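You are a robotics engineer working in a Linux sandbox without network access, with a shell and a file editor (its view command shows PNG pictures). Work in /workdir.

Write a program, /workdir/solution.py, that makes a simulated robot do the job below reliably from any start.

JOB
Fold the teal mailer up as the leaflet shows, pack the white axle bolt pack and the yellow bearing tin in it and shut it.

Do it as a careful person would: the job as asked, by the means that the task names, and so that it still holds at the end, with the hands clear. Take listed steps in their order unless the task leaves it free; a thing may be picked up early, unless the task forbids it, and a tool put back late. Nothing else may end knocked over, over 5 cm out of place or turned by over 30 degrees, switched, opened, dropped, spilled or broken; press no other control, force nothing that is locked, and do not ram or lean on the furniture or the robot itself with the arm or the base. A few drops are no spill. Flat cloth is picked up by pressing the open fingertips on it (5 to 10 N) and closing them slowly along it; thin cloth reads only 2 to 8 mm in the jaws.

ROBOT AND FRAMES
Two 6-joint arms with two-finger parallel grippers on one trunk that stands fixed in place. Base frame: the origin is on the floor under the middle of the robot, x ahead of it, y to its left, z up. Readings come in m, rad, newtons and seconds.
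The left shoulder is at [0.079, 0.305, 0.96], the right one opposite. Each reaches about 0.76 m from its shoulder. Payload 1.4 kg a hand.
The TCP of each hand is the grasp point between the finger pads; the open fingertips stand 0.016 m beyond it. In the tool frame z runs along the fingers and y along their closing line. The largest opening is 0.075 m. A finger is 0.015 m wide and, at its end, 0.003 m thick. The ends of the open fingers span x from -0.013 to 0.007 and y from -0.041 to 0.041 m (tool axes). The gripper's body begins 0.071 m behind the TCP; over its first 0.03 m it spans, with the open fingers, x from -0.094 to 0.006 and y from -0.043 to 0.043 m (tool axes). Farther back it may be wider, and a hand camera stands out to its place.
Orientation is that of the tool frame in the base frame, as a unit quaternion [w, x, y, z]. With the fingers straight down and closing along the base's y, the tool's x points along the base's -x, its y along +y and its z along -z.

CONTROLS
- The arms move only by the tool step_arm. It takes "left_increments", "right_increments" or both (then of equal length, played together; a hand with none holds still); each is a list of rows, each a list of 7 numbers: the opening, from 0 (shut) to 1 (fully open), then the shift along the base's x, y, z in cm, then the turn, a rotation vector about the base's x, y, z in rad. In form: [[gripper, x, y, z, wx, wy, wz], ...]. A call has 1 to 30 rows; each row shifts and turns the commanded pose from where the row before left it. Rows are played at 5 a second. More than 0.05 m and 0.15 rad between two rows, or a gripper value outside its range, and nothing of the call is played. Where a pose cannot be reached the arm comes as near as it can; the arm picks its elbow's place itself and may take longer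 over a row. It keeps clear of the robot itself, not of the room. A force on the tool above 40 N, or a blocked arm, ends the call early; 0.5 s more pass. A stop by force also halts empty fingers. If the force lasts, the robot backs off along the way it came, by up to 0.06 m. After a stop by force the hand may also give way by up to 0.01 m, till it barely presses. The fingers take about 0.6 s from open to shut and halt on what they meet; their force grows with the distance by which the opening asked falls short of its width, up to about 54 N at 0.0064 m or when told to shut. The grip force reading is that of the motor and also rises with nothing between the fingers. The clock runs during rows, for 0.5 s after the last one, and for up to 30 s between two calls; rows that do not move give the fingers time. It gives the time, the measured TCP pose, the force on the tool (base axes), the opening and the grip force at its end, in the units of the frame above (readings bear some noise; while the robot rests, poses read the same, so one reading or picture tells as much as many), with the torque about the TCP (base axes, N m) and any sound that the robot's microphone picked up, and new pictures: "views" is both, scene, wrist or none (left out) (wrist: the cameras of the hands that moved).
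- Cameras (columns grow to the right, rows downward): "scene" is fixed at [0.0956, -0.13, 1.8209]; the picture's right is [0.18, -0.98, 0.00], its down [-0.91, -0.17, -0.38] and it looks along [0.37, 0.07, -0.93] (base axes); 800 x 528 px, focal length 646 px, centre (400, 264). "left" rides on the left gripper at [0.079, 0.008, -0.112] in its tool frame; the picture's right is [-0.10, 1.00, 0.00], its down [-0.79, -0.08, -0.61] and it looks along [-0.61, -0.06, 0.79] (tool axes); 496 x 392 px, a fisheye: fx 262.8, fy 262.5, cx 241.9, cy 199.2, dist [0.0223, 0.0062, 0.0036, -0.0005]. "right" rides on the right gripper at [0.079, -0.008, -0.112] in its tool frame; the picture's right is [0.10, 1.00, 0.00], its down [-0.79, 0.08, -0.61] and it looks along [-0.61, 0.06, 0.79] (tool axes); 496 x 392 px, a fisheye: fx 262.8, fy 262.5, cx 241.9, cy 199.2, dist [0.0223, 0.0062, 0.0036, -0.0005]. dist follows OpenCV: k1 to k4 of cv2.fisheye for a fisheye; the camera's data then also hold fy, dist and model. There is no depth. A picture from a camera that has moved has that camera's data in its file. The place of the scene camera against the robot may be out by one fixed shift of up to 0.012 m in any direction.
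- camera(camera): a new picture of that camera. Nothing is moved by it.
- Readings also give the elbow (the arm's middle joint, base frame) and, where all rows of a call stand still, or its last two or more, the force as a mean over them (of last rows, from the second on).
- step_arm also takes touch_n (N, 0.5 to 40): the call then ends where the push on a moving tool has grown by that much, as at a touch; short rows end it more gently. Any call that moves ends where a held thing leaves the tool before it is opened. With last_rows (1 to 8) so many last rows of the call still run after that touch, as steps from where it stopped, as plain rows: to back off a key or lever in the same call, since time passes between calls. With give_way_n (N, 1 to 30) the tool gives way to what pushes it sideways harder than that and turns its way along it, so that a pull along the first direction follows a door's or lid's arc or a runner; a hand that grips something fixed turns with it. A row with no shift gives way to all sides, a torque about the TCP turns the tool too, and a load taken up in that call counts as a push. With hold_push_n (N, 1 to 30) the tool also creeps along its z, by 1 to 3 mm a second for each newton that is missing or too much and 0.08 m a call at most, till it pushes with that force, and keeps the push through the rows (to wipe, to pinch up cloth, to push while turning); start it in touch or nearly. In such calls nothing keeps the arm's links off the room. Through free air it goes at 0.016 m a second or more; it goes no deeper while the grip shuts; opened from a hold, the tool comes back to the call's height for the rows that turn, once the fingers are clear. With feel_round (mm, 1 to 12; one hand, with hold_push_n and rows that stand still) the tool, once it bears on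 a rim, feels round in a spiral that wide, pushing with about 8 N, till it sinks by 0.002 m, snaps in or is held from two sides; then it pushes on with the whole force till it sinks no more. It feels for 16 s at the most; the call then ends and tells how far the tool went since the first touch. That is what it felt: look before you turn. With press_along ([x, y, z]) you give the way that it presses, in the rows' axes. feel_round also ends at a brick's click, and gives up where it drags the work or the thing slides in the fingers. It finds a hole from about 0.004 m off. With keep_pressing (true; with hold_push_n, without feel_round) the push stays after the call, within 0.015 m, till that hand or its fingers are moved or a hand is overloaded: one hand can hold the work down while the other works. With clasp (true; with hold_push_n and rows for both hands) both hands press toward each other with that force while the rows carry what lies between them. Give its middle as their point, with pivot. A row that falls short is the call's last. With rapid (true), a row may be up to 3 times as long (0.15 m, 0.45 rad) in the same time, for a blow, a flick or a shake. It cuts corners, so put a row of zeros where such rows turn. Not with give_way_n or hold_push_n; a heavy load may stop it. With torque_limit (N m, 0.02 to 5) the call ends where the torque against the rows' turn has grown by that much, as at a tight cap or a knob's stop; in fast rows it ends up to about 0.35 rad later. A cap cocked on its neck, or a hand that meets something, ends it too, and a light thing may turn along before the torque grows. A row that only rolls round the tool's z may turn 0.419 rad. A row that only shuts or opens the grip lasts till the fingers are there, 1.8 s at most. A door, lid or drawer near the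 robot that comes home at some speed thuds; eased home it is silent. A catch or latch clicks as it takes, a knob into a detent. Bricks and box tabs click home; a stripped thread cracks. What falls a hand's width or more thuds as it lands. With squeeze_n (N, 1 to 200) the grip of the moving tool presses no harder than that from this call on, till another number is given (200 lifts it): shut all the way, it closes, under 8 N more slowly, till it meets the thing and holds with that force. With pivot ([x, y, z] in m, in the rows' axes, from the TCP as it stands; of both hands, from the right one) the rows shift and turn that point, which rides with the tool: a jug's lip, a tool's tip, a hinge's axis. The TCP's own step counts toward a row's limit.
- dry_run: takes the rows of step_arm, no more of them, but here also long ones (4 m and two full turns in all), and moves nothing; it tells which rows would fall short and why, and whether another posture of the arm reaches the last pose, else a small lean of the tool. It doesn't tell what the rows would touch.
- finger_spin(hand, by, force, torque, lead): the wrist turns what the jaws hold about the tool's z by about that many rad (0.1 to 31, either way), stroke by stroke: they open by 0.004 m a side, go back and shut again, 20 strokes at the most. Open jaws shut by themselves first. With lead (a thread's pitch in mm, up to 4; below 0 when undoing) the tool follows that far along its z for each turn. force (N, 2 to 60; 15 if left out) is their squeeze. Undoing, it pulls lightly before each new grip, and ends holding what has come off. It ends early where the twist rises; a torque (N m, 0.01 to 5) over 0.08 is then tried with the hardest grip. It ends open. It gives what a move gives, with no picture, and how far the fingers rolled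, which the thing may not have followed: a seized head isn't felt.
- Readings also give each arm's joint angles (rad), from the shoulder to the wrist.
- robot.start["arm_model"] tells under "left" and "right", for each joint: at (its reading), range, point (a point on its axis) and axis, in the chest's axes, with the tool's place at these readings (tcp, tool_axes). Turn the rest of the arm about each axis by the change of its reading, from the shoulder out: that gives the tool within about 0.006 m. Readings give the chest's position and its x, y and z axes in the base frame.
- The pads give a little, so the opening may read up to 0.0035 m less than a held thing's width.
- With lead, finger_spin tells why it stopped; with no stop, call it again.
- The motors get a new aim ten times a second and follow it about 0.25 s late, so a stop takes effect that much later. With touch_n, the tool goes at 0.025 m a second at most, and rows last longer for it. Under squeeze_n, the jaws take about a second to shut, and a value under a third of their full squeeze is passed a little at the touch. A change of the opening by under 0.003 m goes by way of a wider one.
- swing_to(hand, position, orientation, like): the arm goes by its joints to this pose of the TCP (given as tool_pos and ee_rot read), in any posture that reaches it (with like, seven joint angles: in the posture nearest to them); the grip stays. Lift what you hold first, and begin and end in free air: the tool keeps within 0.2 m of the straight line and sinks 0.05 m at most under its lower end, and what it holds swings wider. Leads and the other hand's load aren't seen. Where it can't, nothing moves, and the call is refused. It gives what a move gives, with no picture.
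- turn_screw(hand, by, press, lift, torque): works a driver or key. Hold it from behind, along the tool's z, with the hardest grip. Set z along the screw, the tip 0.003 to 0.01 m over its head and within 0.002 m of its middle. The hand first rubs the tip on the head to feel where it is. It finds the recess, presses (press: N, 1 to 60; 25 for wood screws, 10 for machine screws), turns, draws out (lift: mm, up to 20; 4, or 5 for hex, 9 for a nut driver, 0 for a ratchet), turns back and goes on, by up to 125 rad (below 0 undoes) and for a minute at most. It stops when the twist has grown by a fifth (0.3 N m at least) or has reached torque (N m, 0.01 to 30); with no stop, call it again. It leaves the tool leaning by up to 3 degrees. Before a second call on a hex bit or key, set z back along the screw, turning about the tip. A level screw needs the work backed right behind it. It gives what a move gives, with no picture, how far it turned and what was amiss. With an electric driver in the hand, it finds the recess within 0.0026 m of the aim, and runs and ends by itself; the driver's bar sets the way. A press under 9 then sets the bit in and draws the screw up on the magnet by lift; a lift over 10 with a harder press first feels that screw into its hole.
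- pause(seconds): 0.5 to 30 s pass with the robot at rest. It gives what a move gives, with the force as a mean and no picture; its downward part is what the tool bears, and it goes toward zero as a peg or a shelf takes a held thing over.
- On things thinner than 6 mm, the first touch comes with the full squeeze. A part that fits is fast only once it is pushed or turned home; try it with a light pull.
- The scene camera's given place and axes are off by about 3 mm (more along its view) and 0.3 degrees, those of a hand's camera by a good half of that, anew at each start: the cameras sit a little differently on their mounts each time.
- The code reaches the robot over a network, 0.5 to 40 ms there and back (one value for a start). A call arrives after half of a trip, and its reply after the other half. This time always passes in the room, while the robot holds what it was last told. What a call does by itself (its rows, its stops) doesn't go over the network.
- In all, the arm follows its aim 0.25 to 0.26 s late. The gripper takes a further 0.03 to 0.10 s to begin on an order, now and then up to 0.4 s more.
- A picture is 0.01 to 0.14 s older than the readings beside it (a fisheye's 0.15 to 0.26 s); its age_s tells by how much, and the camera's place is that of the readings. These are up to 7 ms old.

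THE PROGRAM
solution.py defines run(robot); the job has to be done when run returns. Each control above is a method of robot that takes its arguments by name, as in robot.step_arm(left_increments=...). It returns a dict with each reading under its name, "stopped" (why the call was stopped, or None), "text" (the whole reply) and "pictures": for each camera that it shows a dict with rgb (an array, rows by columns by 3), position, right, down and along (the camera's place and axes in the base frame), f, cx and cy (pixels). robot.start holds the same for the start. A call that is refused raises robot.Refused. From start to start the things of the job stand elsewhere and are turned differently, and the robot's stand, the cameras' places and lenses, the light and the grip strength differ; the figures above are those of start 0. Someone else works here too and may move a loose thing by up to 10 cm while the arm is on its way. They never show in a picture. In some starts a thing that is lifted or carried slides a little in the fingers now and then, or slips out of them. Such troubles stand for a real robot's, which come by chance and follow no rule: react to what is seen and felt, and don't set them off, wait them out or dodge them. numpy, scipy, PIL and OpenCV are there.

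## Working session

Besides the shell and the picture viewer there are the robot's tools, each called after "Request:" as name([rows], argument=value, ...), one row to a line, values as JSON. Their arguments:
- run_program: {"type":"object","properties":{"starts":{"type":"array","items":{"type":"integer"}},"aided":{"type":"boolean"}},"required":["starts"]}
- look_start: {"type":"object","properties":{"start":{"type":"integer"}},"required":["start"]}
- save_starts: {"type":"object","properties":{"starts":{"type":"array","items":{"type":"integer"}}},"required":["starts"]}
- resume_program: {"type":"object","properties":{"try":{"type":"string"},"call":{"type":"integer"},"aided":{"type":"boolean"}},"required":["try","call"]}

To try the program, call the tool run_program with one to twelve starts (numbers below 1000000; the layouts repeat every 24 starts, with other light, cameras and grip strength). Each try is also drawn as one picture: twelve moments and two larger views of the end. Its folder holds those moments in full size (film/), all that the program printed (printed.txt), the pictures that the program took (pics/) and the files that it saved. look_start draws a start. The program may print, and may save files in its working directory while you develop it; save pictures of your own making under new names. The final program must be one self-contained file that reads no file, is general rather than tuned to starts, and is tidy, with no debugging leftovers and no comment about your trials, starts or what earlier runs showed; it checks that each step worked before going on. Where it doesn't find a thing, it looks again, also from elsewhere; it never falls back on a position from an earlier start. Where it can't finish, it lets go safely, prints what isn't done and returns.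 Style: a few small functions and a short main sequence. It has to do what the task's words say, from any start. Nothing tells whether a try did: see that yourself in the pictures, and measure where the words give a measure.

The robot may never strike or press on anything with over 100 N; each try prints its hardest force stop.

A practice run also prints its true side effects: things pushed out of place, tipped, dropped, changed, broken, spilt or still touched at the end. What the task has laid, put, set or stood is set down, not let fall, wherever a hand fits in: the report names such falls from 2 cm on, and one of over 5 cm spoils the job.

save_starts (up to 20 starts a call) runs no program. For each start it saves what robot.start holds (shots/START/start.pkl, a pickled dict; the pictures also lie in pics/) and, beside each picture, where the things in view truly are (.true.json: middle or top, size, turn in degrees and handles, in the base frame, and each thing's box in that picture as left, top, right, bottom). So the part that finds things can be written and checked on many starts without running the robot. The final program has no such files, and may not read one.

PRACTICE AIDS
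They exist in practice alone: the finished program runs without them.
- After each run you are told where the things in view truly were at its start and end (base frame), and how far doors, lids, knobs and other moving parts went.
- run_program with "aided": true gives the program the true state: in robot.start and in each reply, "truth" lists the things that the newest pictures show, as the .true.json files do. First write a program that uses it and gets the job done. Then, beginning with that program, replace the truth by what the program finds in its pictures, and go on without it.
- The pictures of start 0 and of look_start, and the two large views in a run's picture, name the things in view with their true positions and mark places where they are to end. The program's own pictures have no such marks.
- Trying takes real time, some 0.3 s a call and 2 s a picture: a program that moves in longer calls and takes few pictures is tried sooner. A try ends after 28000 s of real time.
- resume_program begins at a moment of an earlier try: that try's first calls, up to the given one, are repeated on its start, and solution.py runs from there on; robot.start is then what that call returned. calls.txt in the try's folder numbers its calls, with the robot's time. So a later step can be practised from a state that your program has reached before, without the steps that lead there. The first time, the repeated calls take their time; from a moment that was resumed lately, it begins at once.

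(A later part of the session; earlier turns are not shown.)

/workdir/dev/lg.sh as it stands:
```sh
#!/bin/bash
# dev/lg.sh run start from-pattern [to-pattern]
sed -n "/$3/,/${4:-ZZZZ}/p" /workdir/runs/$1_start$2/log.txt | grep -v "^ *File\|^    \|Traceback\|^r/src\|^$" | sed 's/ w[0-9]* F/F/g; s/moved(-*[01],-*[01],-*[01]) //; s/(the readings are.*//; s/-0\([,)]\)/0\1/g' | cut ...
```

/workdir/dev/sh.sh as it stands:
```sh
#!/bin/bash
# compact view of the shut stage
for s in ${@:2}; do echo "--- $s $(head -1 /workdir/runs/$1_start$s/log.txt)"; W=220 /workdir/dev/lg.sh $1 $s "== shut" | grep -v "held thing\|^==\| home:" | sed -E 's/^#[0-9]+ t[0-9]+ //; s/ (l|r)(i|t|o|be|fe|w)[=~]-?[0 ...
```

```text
start 83: the program ran to its end; ended at 872 s after 453 calls; force stops 0; side effects: none; picture: runs/065_start83/film.png
truly, at the start (base frame, m): teal mailer middle [0.416, 0.013, 0.741], turned -59.0 degrees; white axle bolt pack middle [0.354, -0.237, 0.751], turned -150.0 degrees; teal mailer inside top [0.42, 0.015, 0.743], turned -59.0 degrees; yellow bearing tin middle [0.409, 0.446, 0.75], turned 170.0 degrees; teal mailer left inner wall middle [0.316, 0.178, 0.741], turned to 0.0 degrees (shut 90.0, open 0.0); teal mailer left wall top middle [0.333, 0.15, 0.741], turned to 0.0 degrees (shut 90.0, open 0.0); teal mailer left outer wall middle [0.35, 0.122, 0.741], turned to 0.0 degrees (shut 90.0, open 0.0); teal mailer left back ear middle [0.43, 0.164, 0.741], turned to 0.0 degrees (shut 90.0, open 0.0); teal mailer front wall middle [0.339, -0.034, 0.741], turned to 0.0 degrees (shut 90.0, open 0.0); teal mailer right front ear middle [0.403, -0.138, 0.741], turned to -0.0 degrees (shut 90.0, open 0.0); teal mailer left front ear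 middle [0.276, 0.071, 0.741], turned to -0.0 degrees (shut 90.0, open 0.0); teal mailer left lid wing middle [0.516, 0.2, 0.741], turned to 0.0 degrees (shut 90.0, open 0.0); teal mailer right outer wall middle [0.483, -0.097, 0.741], turned to 0.0 degrees (shut 90.0, open 0.0); teal mailer back wall middle [0.494, 0.06, 0.741], turned to -0.0 degrees (shut 90.0, open 0.0); teal mailer right wall top middle [0.5, -0.125, 0.741], turned to 0.0 degrees (shut 90.0, open 0.0); teal mailer right inner wall middle [0.517, -0.152, 0.741], turned to 0.0 degrees (shut 90.0, open 0.0)
truly, at the end (base frame, m): teal mailer middle [0.549, 0.061, 0.741], turned -50.0 degrees; white axle bolt pack middle [0.576, 0.032, 0.754], turned -142.0 degrees; teal mailer inside top [0.553, 0.064, 0.743], turned -50.0 degrees; yellow bearing tin middle [0.529, 0.09, 0.753], turned 176.0 degrees; teal mailer front wall middle [0.501, 0.021, 0.771], turned to 87.9 degrees (shut 90.0, open 0.0); teal mailer right front ear middle [0.584, -0.034, 0.771], turned to 89.5 degrees (shut 90.0, open 0.0); teal mailer left lid wing middle [0.502, 0.132, 0.841], turned to 95.0 degrees (shut 90.0, open 0.0); teal mailer right wall top middle [0.611, -0.012, 0.801], turned to 88.2 degrees (shut 90.0, open 0.0); teal mailer right inner wall middle [0.608, -0.009, 0.772], turned to 91.1 degrees (shut 90.0, open 0.0); teal mailer right outer wall middle [0.613, -0.014, 0.771], turned to 89.5 degrees (shut 90.0, open 0.0); teal mailer left wall top middle [0.488, 0.134, 0.8], turned to 92.3 degrees (shut 90.0, open 0.0); teal mailer right lid wing middle [0.613, 0.0, 0.841], turned to 89.6 degrees (shut 90.0, open 0.0); teal mailer tuck flap middle [0.527, 0.043, 0.897], turned to 68.7 degrees (shut 90.0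, open 0.0); teal mailer left outer wall middle [0.486, 0.137, 0.771], turned to 89.5 degrees (shut 90.0, open 0.0); teal mailer left inner wall middle [0.491, 0.131, 0.771], turned to 87.0 degrees (shut 90.0, open 0.0); teal mailer lid middle [0.571, 0.079, 0.851], turned to 30.9 degrees (shut 90.0, open 0.0)
truly, parts that move: teal mailer left inner wall turns from 90 (shut) to 0 (open) degrees: 0 at the start, 0 to 108.4 on the way, 87 at the end; teal mailer left wall top turns from 90 (shut) to 0 (open) degrees: 0 at the start, -0.3 to 94 on the way, 92.3 at the end; teal mailer left outer wall turns from 90 (shut) to 0 (open) degrees: 0 at the start, 0 to 90.5 on the way, 89.5 at the end; teal mailer left back ear turns from 90 (shut) to 0 (open) degrees: 0 at the start, -30.2 to 156.4 on the way, 89.5 at the end; teal mailer front wall turns from 90 (shut) to 0 (open) degrees: 0 at the start, 0 to 142.3 on the way, 87.9 at the end; teal mailer right front ear turns from 90 (shut) to 0 (open) degrees: -0 at the start, -16.7 to 162 on the way, 89.5 at the end; teal mailer left front ear turns from 90 (shut) to 0 (open) degrees: -0 at the start, -16.7 to 161.5 on the way, 89.5 at the end; teal mailer left lid wing turns from 90 (shut) to 0 (open) degrees: 0 at the start, 0 to 160 on the way, 95 at the end
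FAILED in shut Trouble('the front wall could not be gripped')

start 84: the program ran to its end; ended at 846 s after 445 calls; force stops 0; side effects: none; picture: runs/065_start84/film.png
truly, at the start (base frame, m): teal mailer middle [0.444, -0.102, 0.741], turned -40.0 degrees; white axle bolt pack middle [0.454, -0.33, 0.751], turned -134.0 degrees; teal mailer inside top [0.447, -0.099, 0.743], turned -40.0 degrees; yellow bearing tin middle [0.594, 0.246, 0.75], turned 165.0 degrees; teal mailer left inner wall middle [0.297, 0.022, 0.741], turned to 0.0 degrees (shut 90.0, open 0.0); teal mailer left wall top middle [0.322, 0.001, 0.741], turned to 0.0 degrees (shut 90.0, open 0.0); teal mailer left back ear middle [0.409, 0.045, 0.741], turned to 0.0 degrees (shut 90.0, open 0.0); teal mailer left outer wall middle [0.347, -0.02, 0.741], turned to 0.0 degrees (shut 90.0, open 0.0); teal mailer front wall middle [0.386, -0.172, 0.741], turned to 0.0 degrees (shut 90.0, open 0.0); teal mailer left lid wing middle [0.479, 0.107, 0.741], turned to 0.0 degrees (shut 90.0, open 0.0); teal mailer left front ear middle [0.293, -0.092, 0.741], turned to -0.0 degrees (shut 90.0, open 0.0); teal mailer right front ear middle [0.48, -0.25, 0.741], turned to -0.0 degrees (shut 90.0, open 0.0); teal mailer back wall middle [0.503, -0.033, 0.741], turned to -0.0 degrees (shut 90.0, open 0.0); teal mailer lid middle [0.561, 0.035, 0.741], turned to -0.0 degrees (shut 90.0, open 0.0); teal mailer right outer wall middle [0.542, -0.185, 0.741], turned to 0.0 degrees (shut 90.0, open 0.0); teal mailer right wall top middle [0.567, -0.206, 0.741], turned to 0.0 degrees (shut 90.0, open 0.0)
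truly, at the end (base frame, m): teal mailer middle [0.576, 0.077, 0.741], turned -57.0 degrees; white axle bolt pack middle [0.595, 0.048, 0.754], turned -148.0 degrees; teal mailer inside top [0.579, 0.079, 0.743], turned -57.0 degrees; yellow bearing tin middle [0.558, 0.108, 0.753], turned -166.0 degrees; teal mailer tuck flap middle [0.541, 0.054, 0.884], turned to 66.9 degrees (shut 90.0, open 0.0); teal mailer front wall middle [0.522, 0.042, 0.771], turned to 85.1 degrees (shut 90.0, open 0.0); teal mailer right front ear middle [0.597, -0.023, 0.772], turned to 89.6 degrees (shut 90.0, open 0.0); teal mailer right lid wing middle [0.626, 0.008, 0.833], turned to 94.9 degrees (shut 90.0, open 0.0); teal mailer left lid wing middle [0.533, 0.151, 0.833], turned to 94.3 degrees (shut 90.0, open 0.0); teal mailer right wall top middle [0.628, -0.003, 0.8], turned to 91.9 degrees (shut 90.0, open 0.0); teal mailer left wall top middle [0.524, 0.157, 0.8], turned to 92.4 degrees (shut 90.0, open 0.0); teal mailer lid middle [0.594, 0.089, 0.846], turned to 38.8 degrees (shut 90.0, open 0.0); teal mailer right inner wall middle [0.626, 0.0, 0.771], turned to 87.4 degrees (shut 90.0, open 0.0); teal mailer right outer wall middle [0.63, -0.006, 0.771], turned to 89.5 degrees (shut 90.0, open 0.0); teal mailer left outer wall middle [0.522, 0.16, 0.771], turned to 89.5 degrees (shut 90.0, open 0.0); teal mailer left inner wall middle [0.526, 0.154, 0.771], turned to 86.9 degrees (shut 90.0, open 0.0)
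truly, parts that move: teal mailer left inner wall turns from 90 (shut) to 0 (open) degrees: 0 at the start, 0 to 111.6 on the way, 86.9 at the end; teal mailer left wall top turns from 90 (shut) to 0 (open) degrees: 0 at the start, -0.4 to 98 on the way, 92.4 at the end; teal mailer left back ear turns from 90 (shut) to 0 (open) degrees: 0 at the start, -32.4 to 159 on the way, 89.5 at the end; teal mailer left outer wall turns from 90 (shut) to 0 (open) degrees: 0 at the start, 0 to 90.5 on the way, 89.5 at the end; teal mailer front wall turns from 90 (shut) to 0 (open) degrees: 0 at the start, 0 to 145.4 on the way, 85.1 at the end; teal mailer left lid wing turns from 90 (shut) to 0 (open) degrees: 0 at the start, 0 to 158.8 on the way, 94.3 at the end; teal mailer left front ear turns from 90 (shut) to 0 (open) degrees: -0 at the start, -25.3 to 160.2 on the way, 89.6 at the end; teal mailer right front ear turns from 90 (shut) to 0 (open) degrees: -0 at the start, -25.3 to 163.9 on the way, 89.6 at the end
FAILED in shut Trouble('the front wall could not be gripped')

start 85: the program ran to its end; ended at 869 s after 459 calls; force stops 0; side effects: none; picture: runs/065_start85/film.png
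truly, at the start (base frame, m): teal mailer middle [0.459, 0.045, 0.741], turned -95.0 degrees; white axle bolt pack middle [0.505, -0.324, 0.751], turned 34.0 degrees; teal mailer inside top [0.463, 0.045, 0.743], turned -95.0 degrees; yellow bearing tin middle [0.44, 0.318, 0.75], turned -172.0 degrees; teal mailer right front ear middle [0.36, -0.07, 0.741], turned to -0.0 degrees (shut 90.0, open 0.0); teal mailer right inner wall middle [0.444, -0.148, 0.741], turned to 0.0 degrees (shut 90.0, open 0.0); teal mailer right wall top middle [0.446, -0.115, 0.741], turned to 0.0 degrees (shut 90.0, open 0.0); teal mailer right outer wall middle [0.449, -0.083, 0.741], turned to 0.0 degrees (shut 90.0, open 0.0); teal mailer front wall middle [0.369, 0.052, 0.741], turned to 0.0 degrees (shut 90.0, open 0.0); teal mailer right back ear middle [0.539, -0.084, 0.741], turned to 0.0 degrees (shut 90.0, open 0.0); teal mailer back wall middle [0.55, 0.038, 0.741], turned to -0.0 degrees (shut 90.0, open 0.0); teal mailer left front ear middle [0.379, 0.174, 0.741], turned to -0.0 degrees (shut 90.0, open 0.0); teal mailer right lid wing middle [0.632, -0.078, 0.741], turned to 0.0 degrees (shut 90.0, open 0.0); teal mailer left outer wall middle [0.469, 0.172, 0.741], turned to 0.0 degrees (shut 90.0, open 0.0); teal mailer left inner wall middle [0.474, 0.237, 0.741], turned to 0.0 degrees (shut 90.0, open 0.0); teal mailer lid middle [0.639, 0.031, 0.741], turned to -0.0 degrees (shut 90.0, open 0.0)
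truly, at the end (base frame, m): teal mailer middle [0.617, 0.059, 0.741], turned -68.0 degrees; white axle bolt pack middle [0.631, 0.024, 0.754], turned 21.0 degrees; teal mailer inside top [0.621, 0.061, 0.743], turned -68.0 degrees; yellow bearing tin middle [0.608, 0.094, 0.753], turned -156.0 degrees; teal mailer tuck flap middle [0.585, 0.047, 0.891], turned to 69.8 degrees (shut 90.0, open 0.0); teal mailer front wall middle [0.557, 0.036, 0.771], turned to 84.9 degrees (shut 90.0, open 0.0); teal mailer right front ear middle [0.618, -0.043, 0.772], turned to 89.5 degrees (shut 90.0, open 0.0); teal mailer right lid wing middle [0.655, -0.017, 0.838], turned to 94.9 degrees (shut 90.0, open 0.0); teal mailer right wall top middle [0.652, -0.029, 0.801], turned to 83.6 degrees (shut 90.0, open 0.0); teal mailer lid middle [0.641, 0.069, 0.849], turned to 34.2 degrees (shut 90.0, open 0.0); teal mailer right inner wall middle [0.651, -0.026, 0.772], turned to 95.6 degrees (shut 90.0, open 0.0); teal mailer right outer wall middle [0.653, -0.032, 0.771], turned to 89.6 degrees (shut 90.0, open 0.0); teal mailer left lid wing middle [0.592, 0.141, 0.838], turned to 94.4 degrees (shut 90.0, open 0.0); teal mailer left wall top middle [0.582, 0.148, 0.8], turned to 92.2 degrees (shut 90.0, open 0.0); teal mailer left outer wall middle [0.581, 0.151, 0.771], turned to 89.5 degrees (shut 90.0, open 0.0); teal mailer back wall middle [0.674, 0.082, 0.771], turned to 91.2 degrees (shut 90.0, open 0.0)
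truly, parts that move: teal mailer right front ear turns from 90 (shut) to 0 (open) degrees: -0 at the start, -20.9 to 164.7 on the way, 89.5 at the end; teal mailer right inner wall turns from 90 (shut) to 0 (open) degrees: 0 at the start, 0 to 111.7 on the way, 95.6 at the end; teal mailer right wall top turns from 90 (shut) to 0 (open) degrees: 0 at the start, -0.2 to 84.2 on the way, 83.6 at the end; teal mailer right outer wall turns from 90 (shut) to 0 (open) degrees: 0 at the start, -0.1 to 90.7 on the way, 89.6 at the end; teal mailer front wall turns from 90 (shut) to 0 (open) degrees: 0 at the start, 0 to 143.8 on the way, 84.9 at the end; teal mailer right back ear turns from 90 (shut) to 0 (open) degrees: 0 at the start, -31.3 to 153.1 on the way, 89.6 at the end; teal mailer back wall turns from 90 (shut) to 0 (open) degrees: -0 at the start, -0.2 to 148.9 on the way, 91.2 at the end; teal mailer left front ear turns from 90 (shut) to 0 (open) degrees: -0 at the start, -20.9 to 165.8 on the way, 89.5 at the end
FAILED in shut Trouble('the front wall could not be gripped')

start 87: the program ran to its end; ended at 879 s after 461 calls; force stops 0; side effects: none; picture: runs/065_start87/film.png
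truly, at the start (base frame, m): teal mailer middle [0.555, 0.056, 0.741], turned 57.0 degrees; white axle bolt pack middle [0.411, -0.368, 0.751], turned 22.0 degrees; teal mailer inside top [0.552, 0.059, 0.743], turned 57.0 degrees; yellow bearing tin middle [0.419, 0.319, 0.75], turned 92.0 degrees; teal mailer left inner wall middle [0.449, -0.105, 0.741], turned to 0.0 degrees (shut 90.0, open 0.0); teal mailer left lid wing middle [0.343, 0.066, 0.741], turned to 0.0 degrees (shut 90.0, open 0.0); teal mailer tuck flap middle [0.333, 0.203, 0.741], turned to -0.0 degrees (shut 90.0, open 0.0); teal mailer left back ear middle [0.413, 0.004, 0.741], turned to 0.0 degrees (shut 90.0, open 0.0); teal mailer left wall top middle [0.467, -0.078, 0.741], turned to 0.0 degrees (shut 90.0, open 0.0); teal mailer lid middle [0.404, 0.156, 0.741], turned to -0.0 degrees (shut 90.0, open 0.0); teal mailer left outer wall middle [0.485, -0.051, 0.741], turned to 0.0 degrees (shut 90.0, open 0.0); teal mailer back wall middle [0.479, 0.107, 0.741], turned to -0.0 degrees (shut 90.0, open 0.0); teal mailer right lid wing middle [0.463, 0.247, 0.741], turned to 0.0 degrees (shut 90.0, open 0.0); teal mailer left front ear middle [0.563, -0.095, 0.741], turned to -0.0 degrees (shut 90.0, open 0.0); teal mailer right back ear middle [0.548, 0.208, 0.741], turned to 0.0 degrees (shut 90.0, open 0.0); teal mailer front wall middle [0.631, 0.006, 0.741], turned to 0.0 degrees (shut 90.0, open 0.0)
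truly, at the end (base frame, m): teal mailer middle [0.551, 0.007, 0.741], turned -49.0 degrees; white axle bolt pack middle [0.58, -0.02, 0.754], turned 41.0 degrees; yellow bearing tin middle [0.53, 0.033, 0.753], turned 121.0 degrees; teal mailer front wall middle [0.504, -0.033, 0.771], turned to 89.7 degrees (shut 90.0, open 0.0); teal mailer right wall top middle [0.613, -0.065, 0.8], turned to 91.8 degrees (shut 90.0, open 0.0); teal mailer right inner wall middle [0.61, -0.062, 0.771], turned to 87.5 degrees (shut 90.0, open 0.0); teal mailer right outer wall middle [0.615, -0.067, 0.771], turned to 89.5 degrees (shut 90.0, open 0.0); teal mailer right lid wing middle [0.618, -0.048, 0.847], turned to 93.6 degrees (shut 90.0, open 0.0); teal mailer left lid wing middle [0.506, 0.081, 0.847], turned to 94.0 degrees (shut 90.0, open 0.0); teal mailer tuck flap middle [0.538, -0.004, 0.909], turned to 64.9 degrees (shut 90.0, open 0.0); teal mailer lid middle [0.577, 0.03, 0.855], turned to 24.0 degrees (shut 90.0, open 0.0); teal mailer left wall top middle [0.488, 0.079, 0.801], turned to 90.2 degrees (shut 90.0, open 0.0); teal mailer back wall middle [0.597, 0.047, 0.771], turned to 91.2 degrees (shut 90.0, open 0.0); teal mailer left outer wall middle [0.486, 0.082, 0.771], turned to 89.5 degrees (shut 90.0, open 0.0); teal mailer left inner wall middle [0.491, 0.076, 0.771], turned to 89.1 degrees (shut 90.0, open 0.0); paste pot middle [0.676, -0.435, 0.761], turned -100.0 degrees
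truly, parts that move: teal mailer left inner wall turns from 90 (shut) to 0 (open) degrees: 0 at the start, 0 to 111.2 on the way, 89.1 at the end; teal mailer left lid wing turns from 90 (shut) to 0 (open) degrees: 0 at the start, -0.1 to 158.2 on the way, 94 at the end; teal mailer tuck flap turns from 90 (shut) to 0 (open) degrees: -0 at the start, -0.8 to 113 on the way, 64.9 at the end; teal mailer left back ear turns from 90 (shut) to 0 (open) degrees: 0 at the start, -27.9 to 159.4 on the way, 89.5 at the end; teal mailer left wall top turns from 90 (shut) to 0 (open) degrees: 0 at the start, -0.3 to 95.2 on the way, 90.2 at the end; teal mailer lid turns from 90 (shut) to 0 (open) degrees: -0 at the start, -1.9 to 54.1 on the way, 24 at the end; teal mailer left outer wall turns from 90 (shut) to 0 (open) degrees: 0 at the start, 0 to 90.5 on the way, 89.5 at the end; teal mailer back wall turns from 90 (shut) to 0 (open) degrees: -0 at the start, -0.1 to 148.1 on the way, 91.2 at the end
FAILED in shut Trouble('the front wall could not be gripped')

start 88: the program ran to its end; ended at 866 s after 465 calls; force stops 0; side effects: none; picture: runs/065_start88/film.png
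truly, at the start (base frame, m): teal mailer middle [0.415, -0.007, 0.741], turned -91.0 degrees; white axle bolt pack middle [0.531, -0.309, 0.751], turned -92.0 degrees; teal mailer inside top [0.419, -0.007, 0.743], turned -91.0 degrees; yellow bearing tin middle [0.551, 0.237, 0.75], turned 142.0 degrees; paste pot middle [0.576, -0.485, 0.761], turned -100.0 degrees; teal mailer left inner wall middle [0.418, 0.186, 0.741], turned to 0.0 degrees (shut 90.0, open 0.0); lube dropper middle [0.676, -0.49, 0.779], turned 90.0 degrees; teal mailer left wall top middle [0.417, 0.154, 0.741], turned to 0.0 degrees (shut 90.0, open 0.0); teal mailer right inner wall middle [0.412, -0.2, 0.741], turned to 0.0 degrees (shut 90.0, open 0.0); teal mailer left front ear middle [0.327, 0.117, 0.741], turned to -0.0 degrees (shut 90.0, open 0.0); teal mailer left outer wall middle [0.417, 0.121, 0.741], turned to 0.0 degrees (shut 90.0, open 0.0); teal mailer right wall top middle [0.412, -0.168, 0.741], turned to 0.0 degrees (shut 90.0, open 0.0)
truly, at the end (base frame, m): teal mailer middle [0.537, -0.094, 0.75], turned -48.0 degrees; white axle bolt pack middle [0.564, -0.12, 0.759], turned -139.0 degrees; teal mailer inside top [0.54, -0.091, 0.752], turned -48.0 degrees; yellow bearing tin middle [0.509, -0.066, 0.766], turned -177.0 degrees; teal mailer left wall top middle [0.477, -0.027, 0.818], turned to 87.3 degrees (shut 90.0, open 0.0); teal mailer left lid wing middle [0.489, -0.035, 0.847], turned to 96.8 degrees (shut 90.0, open 0.0); teal mailer left inner wall middle [0.478, -0.028, 0.789], turned to 92.0 degrees (shut 90.0, open 0.0); teal mailer left outer wall middle [0.473, -0.022, 0.789], turned to 89.5 degrees (shut 90.0, open 0.0); teal mailer front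 wall middle [0.493, -0.136, 0.779], turned to 90.7 degrees (shut 90.0, open 0.0); teal mailer tuck flap middle [0.512, -0.132, 0.886], turned to 71.9 degrees (shut 90.0, open 0.0); teal mailer lid middle [0.558, -0.087, 0.853], turned to 41.6 degrees (shut 90.0, open 0.0); teal mailer back wall middle [0.584, -0.055, 0.78], turned to 90.9 degrees (shut 90.0, open 0.0); teal mailer right lid wing middle [0.601, -0.161, 0.832], turned to 93.8 degrees (shut 90.0, open 0.0); teal mailer right front ear middle [0.576, -0.189, 0.769], turned to 89.5 degrees (shut 90.0, open 0.0); teal mailer right wall top middle [0.603, -0.169, 0.8], turned to 91.4 degrees (shut 90.0, open 0.0); teal mailer right inner wall middle [0.599, -0.164, 0.772], turned to 88.0 degrees (shut 90.0, open 0.0)
truly, parts that move: teal mailer left inner wall turns from 90 (shut) to 0 (open) degrees: 0 at the start, 0 to 113.6 on the way, 92 at the end; teal mailer left wall top turns from 90 (shut) to 0 (open) degrees: 0 at the start, -0.4 to 97.3 on the way, 87.3 at the end; teal mailer right inner wall turns from 90 (shut) to 0 (open) degrees: 0 at the start, 0 to 111.2 on the way, 88 at the end; teal mailer left front ear turns from 90 (shut) to 0 (open) degrees: -0 at the start, -22.3 to 161.3 on the way, 89.6 at the end; teal mailer left outer wall turns from 90 (shut) to 0 (open) degrees: 0 at the start, 0 to 90.5 on the way, 89.5 at the end; teal mailer right wall top turns from 90 (shut) to 0 (open) degrees: 0 at the start, 0 to 97.5 on the way, 91.4 at the end; teal mailer left back ear turns from 90 (shut) to 0 (open) degrees: 0 at the start, -31.5 to 161.6 on the way, 89.5 at the end; teal mailer front wall turns from 90 (shut) to 0 (open) degrees: 0 at the start, 0 to 144.3 on the way, 90.7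 at the end
FAILED in shut Trouble('the front wall could not be gripped')

start 89: the program ran to its end; ended at 912 s after 490 calls; force stops 1, the hardest at 40 N; side effects: none; picture: runs/065_start89/film.png
truly, at the start (base frame, m): teal mailer middle [0.435, -0.026, 0.741], turned -84.0 degrees; white axle bolt pack middle [0.382, -0.457, 0.751], turned 125.0 degrees; teal mailer inside top [0.439, -0.026, 0.743], turned -84.0 degrees; yellow bearing tin middle [0.396, 0.294, 0.75], turned -65.0 degrees; teal mailer left front ear middle [0.333, 0.085, 0.741], turned to -0.0 degrees (shut 90.0, open 0.0); teal mailer front wall middle [0.345, -0.036, 0.741], turned to 0.0 degrees (shut 90.0, open 0.0); teal mailer right front ear middle [0.36, -0.158, 0.741], turned to -0.0 degrees (shut 90.0, open 0.0); teal mailer left wall top middle [0.418, 0.133, 0.741], turned to 0.0 degrees (shut 90.0, open 0.0); teal mailer left outer wall middle [0.421, 0.101, 0.741], turned to 0.0 degrees (shut 90.0, open 0.0); teal mailer left inner wall middle [0.414, 0.166, 0.741], turned to 0.0 degrees (shut 90.0, open 0.0); teal mailer right outer wall middle [0.45, -0.154, 0.741], turned to 0.0 degrees (shut 90.0, open 0.0); teal mailer right wall top middle [0.453, -0.186, 0.741], turned to 0.0 degrees (shut 90.0, open 0.0); teal mailer right inner wall middle [0.457, -0.218, 0.741], turned to 0.0 degrees (shut 90.0, open 0.0); teal mailer left back ear middle [0.511, 0.105, 0.741], turned to 0.0 degrees (shut 90.0, open 0.0); teal mailer right back ear middle [0.538, -0.138, 0.741], turned to 0.0 degrees (shut 90.0, open 0.0); teal mailer back wall middle [0.526, -0.016, 0.741], turned to -0.0 degrees (shut 90.0, open 0.0)
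truly, at the end (base frame, m): teal mailer middle [0.558, 0.166, 0.741], turned -102.0 degrees; white axle bolt pack middle [0.554, 0.119, 0.754], turned 167.0 degrees; teal mailer inside top [0.562, 0.165, 0.743], turned -102.0 degrees; yellow bearing tin middle [0.563, 0.196, 0.753], turned -83.0 degrees; teal mailer tuck flap middle [0.518, 0.174, 0.886], turned to 65.9 degrees (shut 90.0, open 0.0); teal mailer right front ear middle [0.503, 0.08, 0.772], turned to 89.6 degrees (shut 90.0, open 0.0); teal mailer right lid wing middle [0.545, 0.08, 0.834], turned to 91.8 degrees (shut 90.0, open 0.0); teal mailer right wall top middle [0.539, 0.073, 0.801], turned to 87.8 degrees (shut 90.0, open 0.0); teal mailer right outer wall middle [0.538, 0.069, 0.771], turned to 89.5 degrees (shut 90.0, open 0.0); teal mailer right inner wall middle [0.539, 0.076, 0.772], turned to 91.5 degrees (shut 90.0, open 0.0); teal mailer front wall middle [0.496, 0.179, 0.771], turned to 84.8 degrees (shut 90.0, open 0.0); teal mailer left lid wing middle [0.581, 0.251, 0.834], turned to 87.8 degrees (shut 90.0, open 0.0); teal mailer lid middle [0.58, 0.161, 0.847], turned to 38.4 degrees (shut 90.0, open 0.0); teal mailer left wall top middle [0.578, 0.259, 0.8], turned to 92.3 degrees (shut 90.0, open 0.0); teal mailer left inner wall middle [0.578, 0.255, 0.771], turned to 87.0 degrees (shut 90.0, open 0.0); teal mailer left outer wall middle [0.579, 0.262, 0.771], turned to 89.5 degrees (shut 90.0, open 0.0)
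truly, parts that move: teal mailer left front ear turns from 90 (shut) to 0 (open) degrees: -0 at the start, -16.6 to 164.6 on the way, 89.5 at the end; teal mailer front wall turns from 90 (shut) to 0 (open) degrees: 0 at the start, 0 to 142.2 on the way, 84.8 at the end; teal mailer right front ear turns from 90 (shut) to 0 (open) degrees: -0 at the start, -16.6 to 163.8 on the way, 89.6 at the end; teal mailer left wall top turns from 90 (shut) to 0 (open) degrees: 0 at the start, -0.3 to 96.3 on the way, 92.3 at the end; teal mailer left outer wall turns from 90 (shut) to 0 (open) degrees: 0 at the start, 0 to 90.5 on the way, 89.5 at the end; teal mailer left inner wall turns from 90 (shut) to 0 (open) degrees: 0 at the start, 0 to 112.2 on the way, 87 at the end; teal mailer right outer wall turns from 90 (shut) to 0 (open) degrees: 0 at the start, 0 to 90.7 on the way, 89.5 at the end; teal mailer right wall top turns from 90 (shut) to 0 (open) degrees: 0 at the start, -0.2 to 89.5 on the way, 87.8 at the end
FAILED in shut Trouble('the front wall could not be gripped')

start 90: the program ran to its end; ended at 879 s after 455 calls; force stops 0; side effects: none; picture: runs/065_start90/film.png
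truly, at the start (base frame, m): teal mailer middle [0.503, 0.051, 0.741], turned -138.0 degrees; white axle bolt pack middle [0.458, -0.333, 0.751], turned 113.0 degrees; teal mailer inside top [0.505, 0.048, 0.743], turned -138.0 degrees; yellow bearing tin middle [0.553, 0.285, 0.75], turned -50.0 degrees; teal mailer right inner wall middle [0.359, -0.079, 0.741], turned to 0.0 degrees (shut 90.0, open 0.0); teal mailer right wall top middle [0.383, -0.057, 0.741], turned to 0.0 degrees (shut 90.0, open 0.0); teal mailer right outer wall middle [0.408, -0.035, 0.741], turned to 0.0 degrees (shut 90.0, open 0.0); teal mailer right back ear middle [0.472, -0.098, 0.741], turned to 0.0 degrees (shut 90.0, open 0.0); teal mailer right front ear middle [0.352, 0.036, 0.741], turned to -0.0 degrees (shut 90.0, open 0.0); teal mailer right lid wing middle [0.544, -0.157, 0.741], turned to 0.0 degrees (shut 90.0, open 0.0); teal mailer back wall middle [0.564, -0.017, 0.741], turned to -0.0 degrees (shut 90.0, open 0.0); teal mailer front wall middle [0.442, 0.118, 0.741], turned to 0.0 degrees (shut 90.0, open 0.0); teal mailer lid middle [0.624, -0.083, 0.741], turned to -0.0 degrees (shut 90.0, open 0.0); teal mailer tuck flap middle [0.681, -0.147, 0.741], turned to -0.0 degrees (shut 90.0, open 0.0); teal mailer left front ear middle [0.534, 0.199, 0.741], turned to -0.0 degrees (shut 90.0, open 0.0)
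truly, at the end (base frame, m): teal mailer middle [0.567, 0.052, 0.741], turned -55.0 degrees; white axle bolt pack middle [0.589, 0.027, 0.754], turned -145.0 degrees; teal mailer inside top [0.57, 0.055, 0.743], turned -55.0 degrees; yellow bearing tin middle [0.549, 0.082, 0.753], turned -23.0 degrees; teal mailer front wall middle [0.516, 0.016, 0.771], turned to 87.9 degrees (shut 90.0, open 0.0); teal mailer tuck flap middle [0.54, 0.033, 0.896], turned to 63.0 degrees (shut 90.0, open 0.0); teal mailer right front ear middle [0.594, -0.046, 0.771], turned to 89.5 degrees (shut 90.0, open 0.0); teal mailer right lid wing middle [0.622, -0.012, 0.839], turned to 95.9 degrees (shut 90.0, open 0.0); teal mailer right wall top middle [0.622, -0.025, 0.801], turned to 90.4 degrees (shut 90.0, open 0.0); teal mailer left lid wing middle [0.523, 0.127, 0.839], turned to 91.0 degrees (shut 90.0, open 0.0); teal mailer right inner wall middle [0.62, -0.022, 0.771], turned to 88.9 degrees (shut 90.0, open 0.0); teal mailer right outer wall middle [0.624, -0.028, 0.771], turned to 89.5 degrees (shut 90.0, open 0.0); teal mailer lid middle [0.588, 0.067, 0.85], turned to 33.3 degrees (shut 90.0, open 0.0); teal mailer left wall top middle [0.512, 0.13, 0.8], turned to 92.2 degrees (shut 90.0, open 0.0); teal mailer left outer wall middle [0.51, 0.132, 0.771], turned to 89.5 degrees (shut 90.0, open 0.0); teal mailer left inner wall middle [0.514, 0.127, 0.771], turned to 87.1 degrees (shut 90.0, open 0.0)
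truly, parts that move: teal mailer right inner wall turns from 90 (shut) to 0 (open) degrees: 0 at the start, 0 to 110.8 on the way, 88.9 at the end; teal mailer right wall top turns from 90 (shut) to 0 (open) degrees: 0 at the start, 0 to 92.3 on the way, 90.4 at the end; teal mailer right outer wall turns from 90 (shut) to 0 (open) degrees: 0 at the start, -0.1 to 90.7 on the way, 89.5 at the end; teal mailer right back ear turns from 90 (shut) to 0 (open) degrees: 0 at the start, -31.7 to 154.8 on the way, 89.6 at the end; teal mailer right front ear turns from 90 (shut) to 0 (open) degrees: -0 at the start, -18.1 to 168 on the way, 89.5 at the end; teal mailer right lid wing turns from 90 (shut) to 0 (open) degrees: 0 at the start, -0.1 to 162.6 on the way, 95.9 at the end; teal mailer back wall turns from 90 (shut) to 0 (open) degrees: -0 at the start, -0 to 149 on the way, 91.2 at the end; teal mailer front wall turns from 90 (shut) to 0 (open) degrees: 0 at the start, 0 to 142.7 on the way, 87.9 at the end
FAILED in shut Trouble('the front wall could not be gripped')
```

```bash
cd /workdir; for s in 82 84 87 81; do dev/sh.sh 065 $s | cut -c1-150 | sed -n '1p;6,20p'; done; for s in 79 89; do grep -n "force\|40" runs/065_start$s/log.txt | grep "|" | head -3; done
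```

```text
--- 82 botch 73
BOTCHED 73
end: box(11,-15,-5) lid=43 tuck=62
  look423 r 0.95 moved(9,-14,-6) box(1,-2,0) lid:45(43) tuck:61(62)
  | 424 right hand out of reach, approached as far as the arm can: row 6 (row 6: the arm would meet the robot's body; short by 0.004 m and
  | 425 right hand out of reach, approached as far as the arm can: row 1 (row 1: the arm would meet the robot's body; short by 0.008 m and
reopened: r[147,-40,102] box(1,-2,0) lid=43 tuck=62
  look431 r 0.91 box(2,-1,0) lid:44(43) tuck:61(62)
  | 432 right hand out of reach, approached as far as the arm can: row 7 (row 7: the arm would meet the robot's body; short by 0.003 m and
  | 433 right hand out of reach, approached as far as the arm can: row 1 (row 1: the arm would meet the robot's body; short by 0.008 m and
reopened: r[140,-65,96] box(2,-1,0) lid=43 tuck=62
  look439 r 0.90 moved(-16,5,0) box(2,-3,1) lid:35(34) tuck:62(62)
  | 440 right hand out of reach, approached as far as the arm can: row 9 (row 9: the arm would meet the robot's body; short by 0.007 m and
reopened: r[54,60,193] box(6,61,31) lid=18 tuck=44
  look447 r 0.02 FAIL box(6,61,31) lid:-22(33) tuck:62(49)
  look449 r 0.79 moved(-4,31,3) box(2,-1,0) lid:26(33) tuck:62(49)
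--- 84 botch 70
BOTCHED 70
end: box(5,-11,-3) lid=43 tuck=67
  look397 r 0.91 moved(3,-7,-4) box(3,-4,1) lid:45(43) tuck:64(67)
  | 398 right hand out of reach, approached as far as the arm can: row 6 (row 6: the arm would meet the robot's body; short by 0.004 m and
  | 399 right hand out of reach, approached as far as the arm can: row 1 (row 1: the arm would meet the robot's body; short by 0.008 m and
reopened: r[149,-40,106] box(3,-4,1) lid=43 tuck=67
  look405 r 0.92 moved(-1,-2,0) box(3,-2,1) lid:45(43) tuck:65(67)
  | 406 right hand out of reach, approached as far as the arm can: row 7 (row 7: the arm would meet the robot's body; short by 0.006 m and
  | 407 right hand out of reach, approached as far as the arm can: row 1 (row 1: the arm would meet the robot's body; short by 0.009 m and
reopened: r[139,-61,96] box(3,-2,1) lid~43 tuck=67
  look413 r 0.88 moved(-20,7,1) box(3,-3,1) lid:35(34) tuck:69(66)
  | 414 right hand out of reach, approached as far as the arm can: row 9 (row 9: the arm would meet the robot's body; short by 0.008 m and
reopened: r[57,58,191] box(10,59,30) lid=17 tuck=48
  look421 r 0.02 FAIL box(10,59,30) lid:-22(32) tuck:69(53)
  look423 r 0.81 moved(-3,5,2) box(2,-5,1) lid:26(32) tuck:69(53)
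--- 87 botch 56
BOTCHED 56
end: box(3,-8,-2) tuck=65 lid=31
  look417 r 0.91 moved(0,-3,-3) box(3,-5,1) lid:32(31) tuck:67(65)
reopened: r[52,35,189] box(10,26,16) lid=13 tuck=45
  look423 r 0.80 moved(7,30,15) box(1,-5,1) lid:30(24) tuck:67(51)
reopened: r[51,46,196] box(12,38,21) lid=13 tuck=44
  look429 r 0.84 moved(11,41,21) box(-1,-3,0) lid:35(24) tuck:67(51)
reopened: r[50,59,200] box(8,51,27) lid=13 tuck=44
  look435 r 0.17 FAIL box(8,51,27) lid:-19(23) tuck:67(51)
  look437 r 0.81 moved(0,21,1) box(-3,-1,1) lid:35(23) tuck:67(51)
LIMIT right [520. -93. 846.] -9
  | 438 right hand out of reach, approached as far as the arm can: row 8 (row 8: joint 4 at its end (1 is at the shoulder); short by 0.004
LIMIT right [520. -93. 846.] -9
  | 440 right hand out of reach, approached as far as the arm can: row 1 (row 1: joint 4 at its end (1 is at the shoulder); short by 0.006
  look442 r 0.68 moved(-2,1,0) box(-2,-2,0)
--- 81 botch 52
BOTCHED 52
end: box(1,-9,-4) lid=26 tuck=69
  look432 r 0.85 moved(1,-7,-4) box(0,-2,0) lid:31(26) tuck:68(69)
  | 433 right hand out of reach, approached as far as the arm can: row 10 (row 10: the arm would meet the robot's body; short by 0.005 m a
reopened: r[46,31,182] box(4,25,13) lid=12 tuck=49
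  look440 r 0.82 moved(3,27,13) box(0,-3,1) lid:26(20) tuck:68(54)
reopened: r[52,45,191] box(11,37,20) lid=12 tuck=47
  look446 r 0.90 moved(12,39,19) box(-1,-1,1) lid:25(20) tuck:68(54)
reopened: r[52,56,194] box(10,48,26) lid=12 tuck=47
  look452 r 0.07 FAIL box(10,48,26) lid:-10(20) tuck:68(54)
  look454 r 0.78 moved(0,9,1) box(-2,-1,1) lid:44(20) tuck:68(54)
  look457 r 0.38 FAIL box(-4,2,1)
  look459 r 0.46 FAIL box(-1,2,1)
  look460 s 0.92 box(-1,3,1)
  look466 r 0.63 moved(5,2,0) box(-3,2,0)
41:  | 110 stopped in row 8 (right hand): the force on the tool passed its limit at 40 N (the readings are from after the stop); the commande
187:  | 540 right hand out of reach, approached as far as the arm can: row 5 (row 5: the arm would meet the robot's body; short by 0.003 m and
167:  | 474 stopped in row 4 (right hand): the force on the tool passed its limit at 40 N (the readings are from after the stop); the commande
```

```bash
cd /workdir; for r in 052 053 054 055 056 057 059 060 061 062 063 064 065; do echo -n "$r: "; for d in runs/${r}_start*; do [ -f $d/log.txt ] || continue; python3 - $d <<'E'
import sys,re
t=open(sys.argv[1]+'/log.txt').read()
s=sys.argv[1].split('start')[1]
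if '== shut' not in t: print(s+':-',end=' ');sys.exit()
t=t[t.index('== shut'):]
b='B' if 'BOTCHED' in t else ''
p=re.findall(r'pinched.*?\n.*?tuck:-?\d+\((\d+)',t)[:1]
e=re.findall(r' shut:.*?lid[=~](\d+)',t)
print(f"{s}:{b}{'/'.join(e[:3])}p{''.join(p)}",end=' ')
E
done; echo; done
```

```text
052: 4:25p 
053: 4:- 
054: 4:- 
055: 4:92p 
056: 0:91p111 1:- 14:91p113 15:91p114 19:91p116 2:91p113 3:91p109 5:- 6:91p114 8:91p111 
057: 10:91p115 11:91p109 12:91p110 16:- 17:91p107 18:91p117 20:91p116 21:p115 22:91p112 23:91p113 7:91p118 9:91p117 
059: 27:91p109 36:91p117 37:91p112 38:91p117 39:91p111 40:91p112 41:80p115 42:91p111 43:91p122 45:91p113 
060: 
061: 46:91p116 47:91p125 48:91p115 49:91p121 50:91p112 51:91p116 52:91p122 53:91p118 54:91p122 55:91p123 65:91p121 75:39p121 
062: 
063: 56:- 57:Bp122 58:Bp110 59:B91p120 60:B91p117 61:Bp127 62:- 63:91p109 64:Bp117 66:Bp117 76:B91p120 99:91p122 
064: 67:B24/54/54p113 68:B91p121 69:B91p122 70:B13/1p125 71:Bp117 72:B91p127 73:B11/91p128 74:91p117 77:B91p119 78:B54/54p122 80:Bp119 86:B15/44/47p120 
065: 79:Bp117 81:Bp122 82:Bp109 83:Bp118 84:Bp116 85:Bp117 87:Bp113 88:Bp125 89:Bp113 90:Bp110 
```

```bash
cd /workdir; dev/sh.sh 057 21 | cut -c1-170 | head -14; dev/sh.sh 061 75 | cut -c1-170 | head -16;  dev/sh.sh 059 41 | cut -c1-170 | head -16; W=200 dev/lg.sh 061 75 "== fold_flaps" "== shut" | grep -v look | cut -c1-190; for s in 82 84 85 89 90; do dev/sh.sh 065 $s | cut -c1-150 | sed -n '2,5p'; done
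```

```text
--- 21 == survey from call 0 place [0. 0. 0.]
  look393 r 0.89 box(0,0,0) back:90(89?) lid:-0(1) tuck:57(52)
pressed: r[32,9,172] box(0,0,0) tuck=101 lid=9
pinched [0. 0. 0.]: r[31,12,166]
  look399 r 0.76 box(1,-3,-1) tuck:7(115) lid:6(6)
  look403 s 0.90 moved(0,-2,-1) box(0,-1,-1) lid:2(1) tuck:61(64)
  look406 l 0.89 box(-1,0,-1)
  look412 l 0.78 box(0,-1,0)
  look417 r 0.85 box(0,1,0) back:89(89) lid:2(0) tuck:61(64)
pressed: r[33,10,166] box(0,1,0) tuck=109 lid=5
pinched [0. 0. 0.]: r[35,11,160]
  look423 r 0.23 FAIL box(2,-9,-2) tuck:115(121) lid:11(4)
  look427 s 0.94 moved(3,6,-2) box(0,-15,-1) lid:7(0) tuck:60(69)
  look430 l 0.23 FAIL box(0,-15,-1)
--- 75 spoiled ()
pressed: r[36,9,167] box(3,-6,0) tuck=107 lid=9
pinched [0. 0. 0.]: r[36,14,160]
  look414 l 0.80 moved(2,-1,0) box(2,-10,-2) tuck:119(121) lid:8(5)
in: r[28,-44,77] box(2,-16,-3) tuck=130 lid=53
upright: r[28,-3,92] box(2,-19,-3) tuck=122 lid=61
shut: r[37,-47,137] box(5,-29,-2) lid=39 tuck=80
end: box(43,-28,8) tuck=74 lid=33
  look426 r 0.79 moved(40,-21,8) box(2,-7,0) lid:34(33)
<run_path>.Trouble: the lid does not stay shut
--- 41 == survey from call 0 place [0. 0. 0.]
  look377 r 0.92 moved(0,2,0) box(2,-1,-1) back:90(90?) lid:1(1) tuck:57(54)
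pressed: r[33,7,166] box(2,-1,-1) tuck=107 lid=14
pinched [0. 0. 0.]: r[31,8,164]
  look383 l 0.81 box(1,-2,0) tuck:115(115) lid:13(11)
in: r[28,-49,61] box(2,-1,0) tuck=116 lid=74
upright: r[32,-11,78] box(5,-8,-1) tuck=95 lid=80
shut: r[31,-45,134] box(5,-7,-1) tuck=95 lid=80
end: box(5,-7,-1) lid=80 tuck=95
  look395 r 0.87 moved(1,-2,-1) box(4,-4,0) lid:82(80)
== fold_flaps from call 314 place [404.  -4. -92.]
#334 t604 turned: l[-80,37,136]F[2,-1,-1] r[48,-64,39]F[-1,2,-13] box(-3,-5,-1) lw=105 lid=0 back~90 tuck=-0
#338 t624 curled: l[-57,52,133]F[1,-2,0] box(-1,-1,-2) lw=153 lid=1 back=90 tuck=-0
#369 t669 turned: l[-51,-63,36]F[1,1,-12] r[81,35,139]F[-2,2,-2] box(1,-6,0) rw=103 lid=1 back~90 tuck=-0
#373 t688 curled: r[60,51,136]F[-2,1,0] box(0,-4,1) rw=153 lid=-0 back~89 tuck=0
#391 t726 turned: l[-51,-62,36]F[0,1,-10] r[62,44,184]F[-1,1,-1] box(0,-5,0) tuck=89 lid=-1 back=89
#393 t732 free: l[-51,-62,36]F[1,0,-11] r[175,-40,201]F[-2,3,2] box(0,-5,0) tuck~89 lid=2 back=89
== shut from call 408 place [ 395.   38. -115.]
pressed: r[30,5,169] box(3,-4,0) tuck=101 lid=12
pinched [0. 0. 0.]: r[28,3,165]
  look412 l 0.91 moved(3,0,0) box(-1,-4,0) tuck:110(109) lid:13(12)
  look415 l 0.89 moved(-2,-2,0) box(1,-2,0) lid:48(47) tuck:109(110)
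pressed: r[32,6,167] box(2,-3,0) tuck=104 lid=10
pinched [0. 0. 0.]: r[30,8,163]
  look387 l 0.78 moved(5,0,0) box(-3,-3,1) tuck:115(116) lid:13(9)
  look390 l 0.93 moved(-2,0,0) box(-1,-3,0) lid:50(44) tuck:115(114)
pressed: r[29,7,167] box(6,-3,-1) tuck=106 lid=13
pinched [0. 0. 0.]: r[27,7,162]
  look398 l 0.91 moved(5,-1,0) box(1,-2,-1) tuck:116(117) lid:13(10)
  look401 l 0.89 moved(-1,3,0) box(2,-5,-1) lid:47(44) tuck:117(120)
pressed: r[36,7,167] box(1,-3,0) tuck=105 lid=11
pinched [0. 0. 0.]: r[34,8,165]
  look440 l 0.92 moved(4,-1,0) box(-3,-2,0) tuck:111(113) lid:12(9)
  look443 l 0.91 moved(-2,-1,0) box(-1,-1,0) lid:49(47) tuck:112(114)
pressed: r[30,1,165] box(6,-1,0) tuck=101 lid=16
pinched [0. 6. 5.]: r[29,2,163]
  look401 l 0.91 moved(4,1,0) box(2,-1,0) tuck:111(110) lid:17(15)
  look404 l 0.93 moved(-2,-1,0) box(4,0,0) lid:52(52) tuck:108(110)
```

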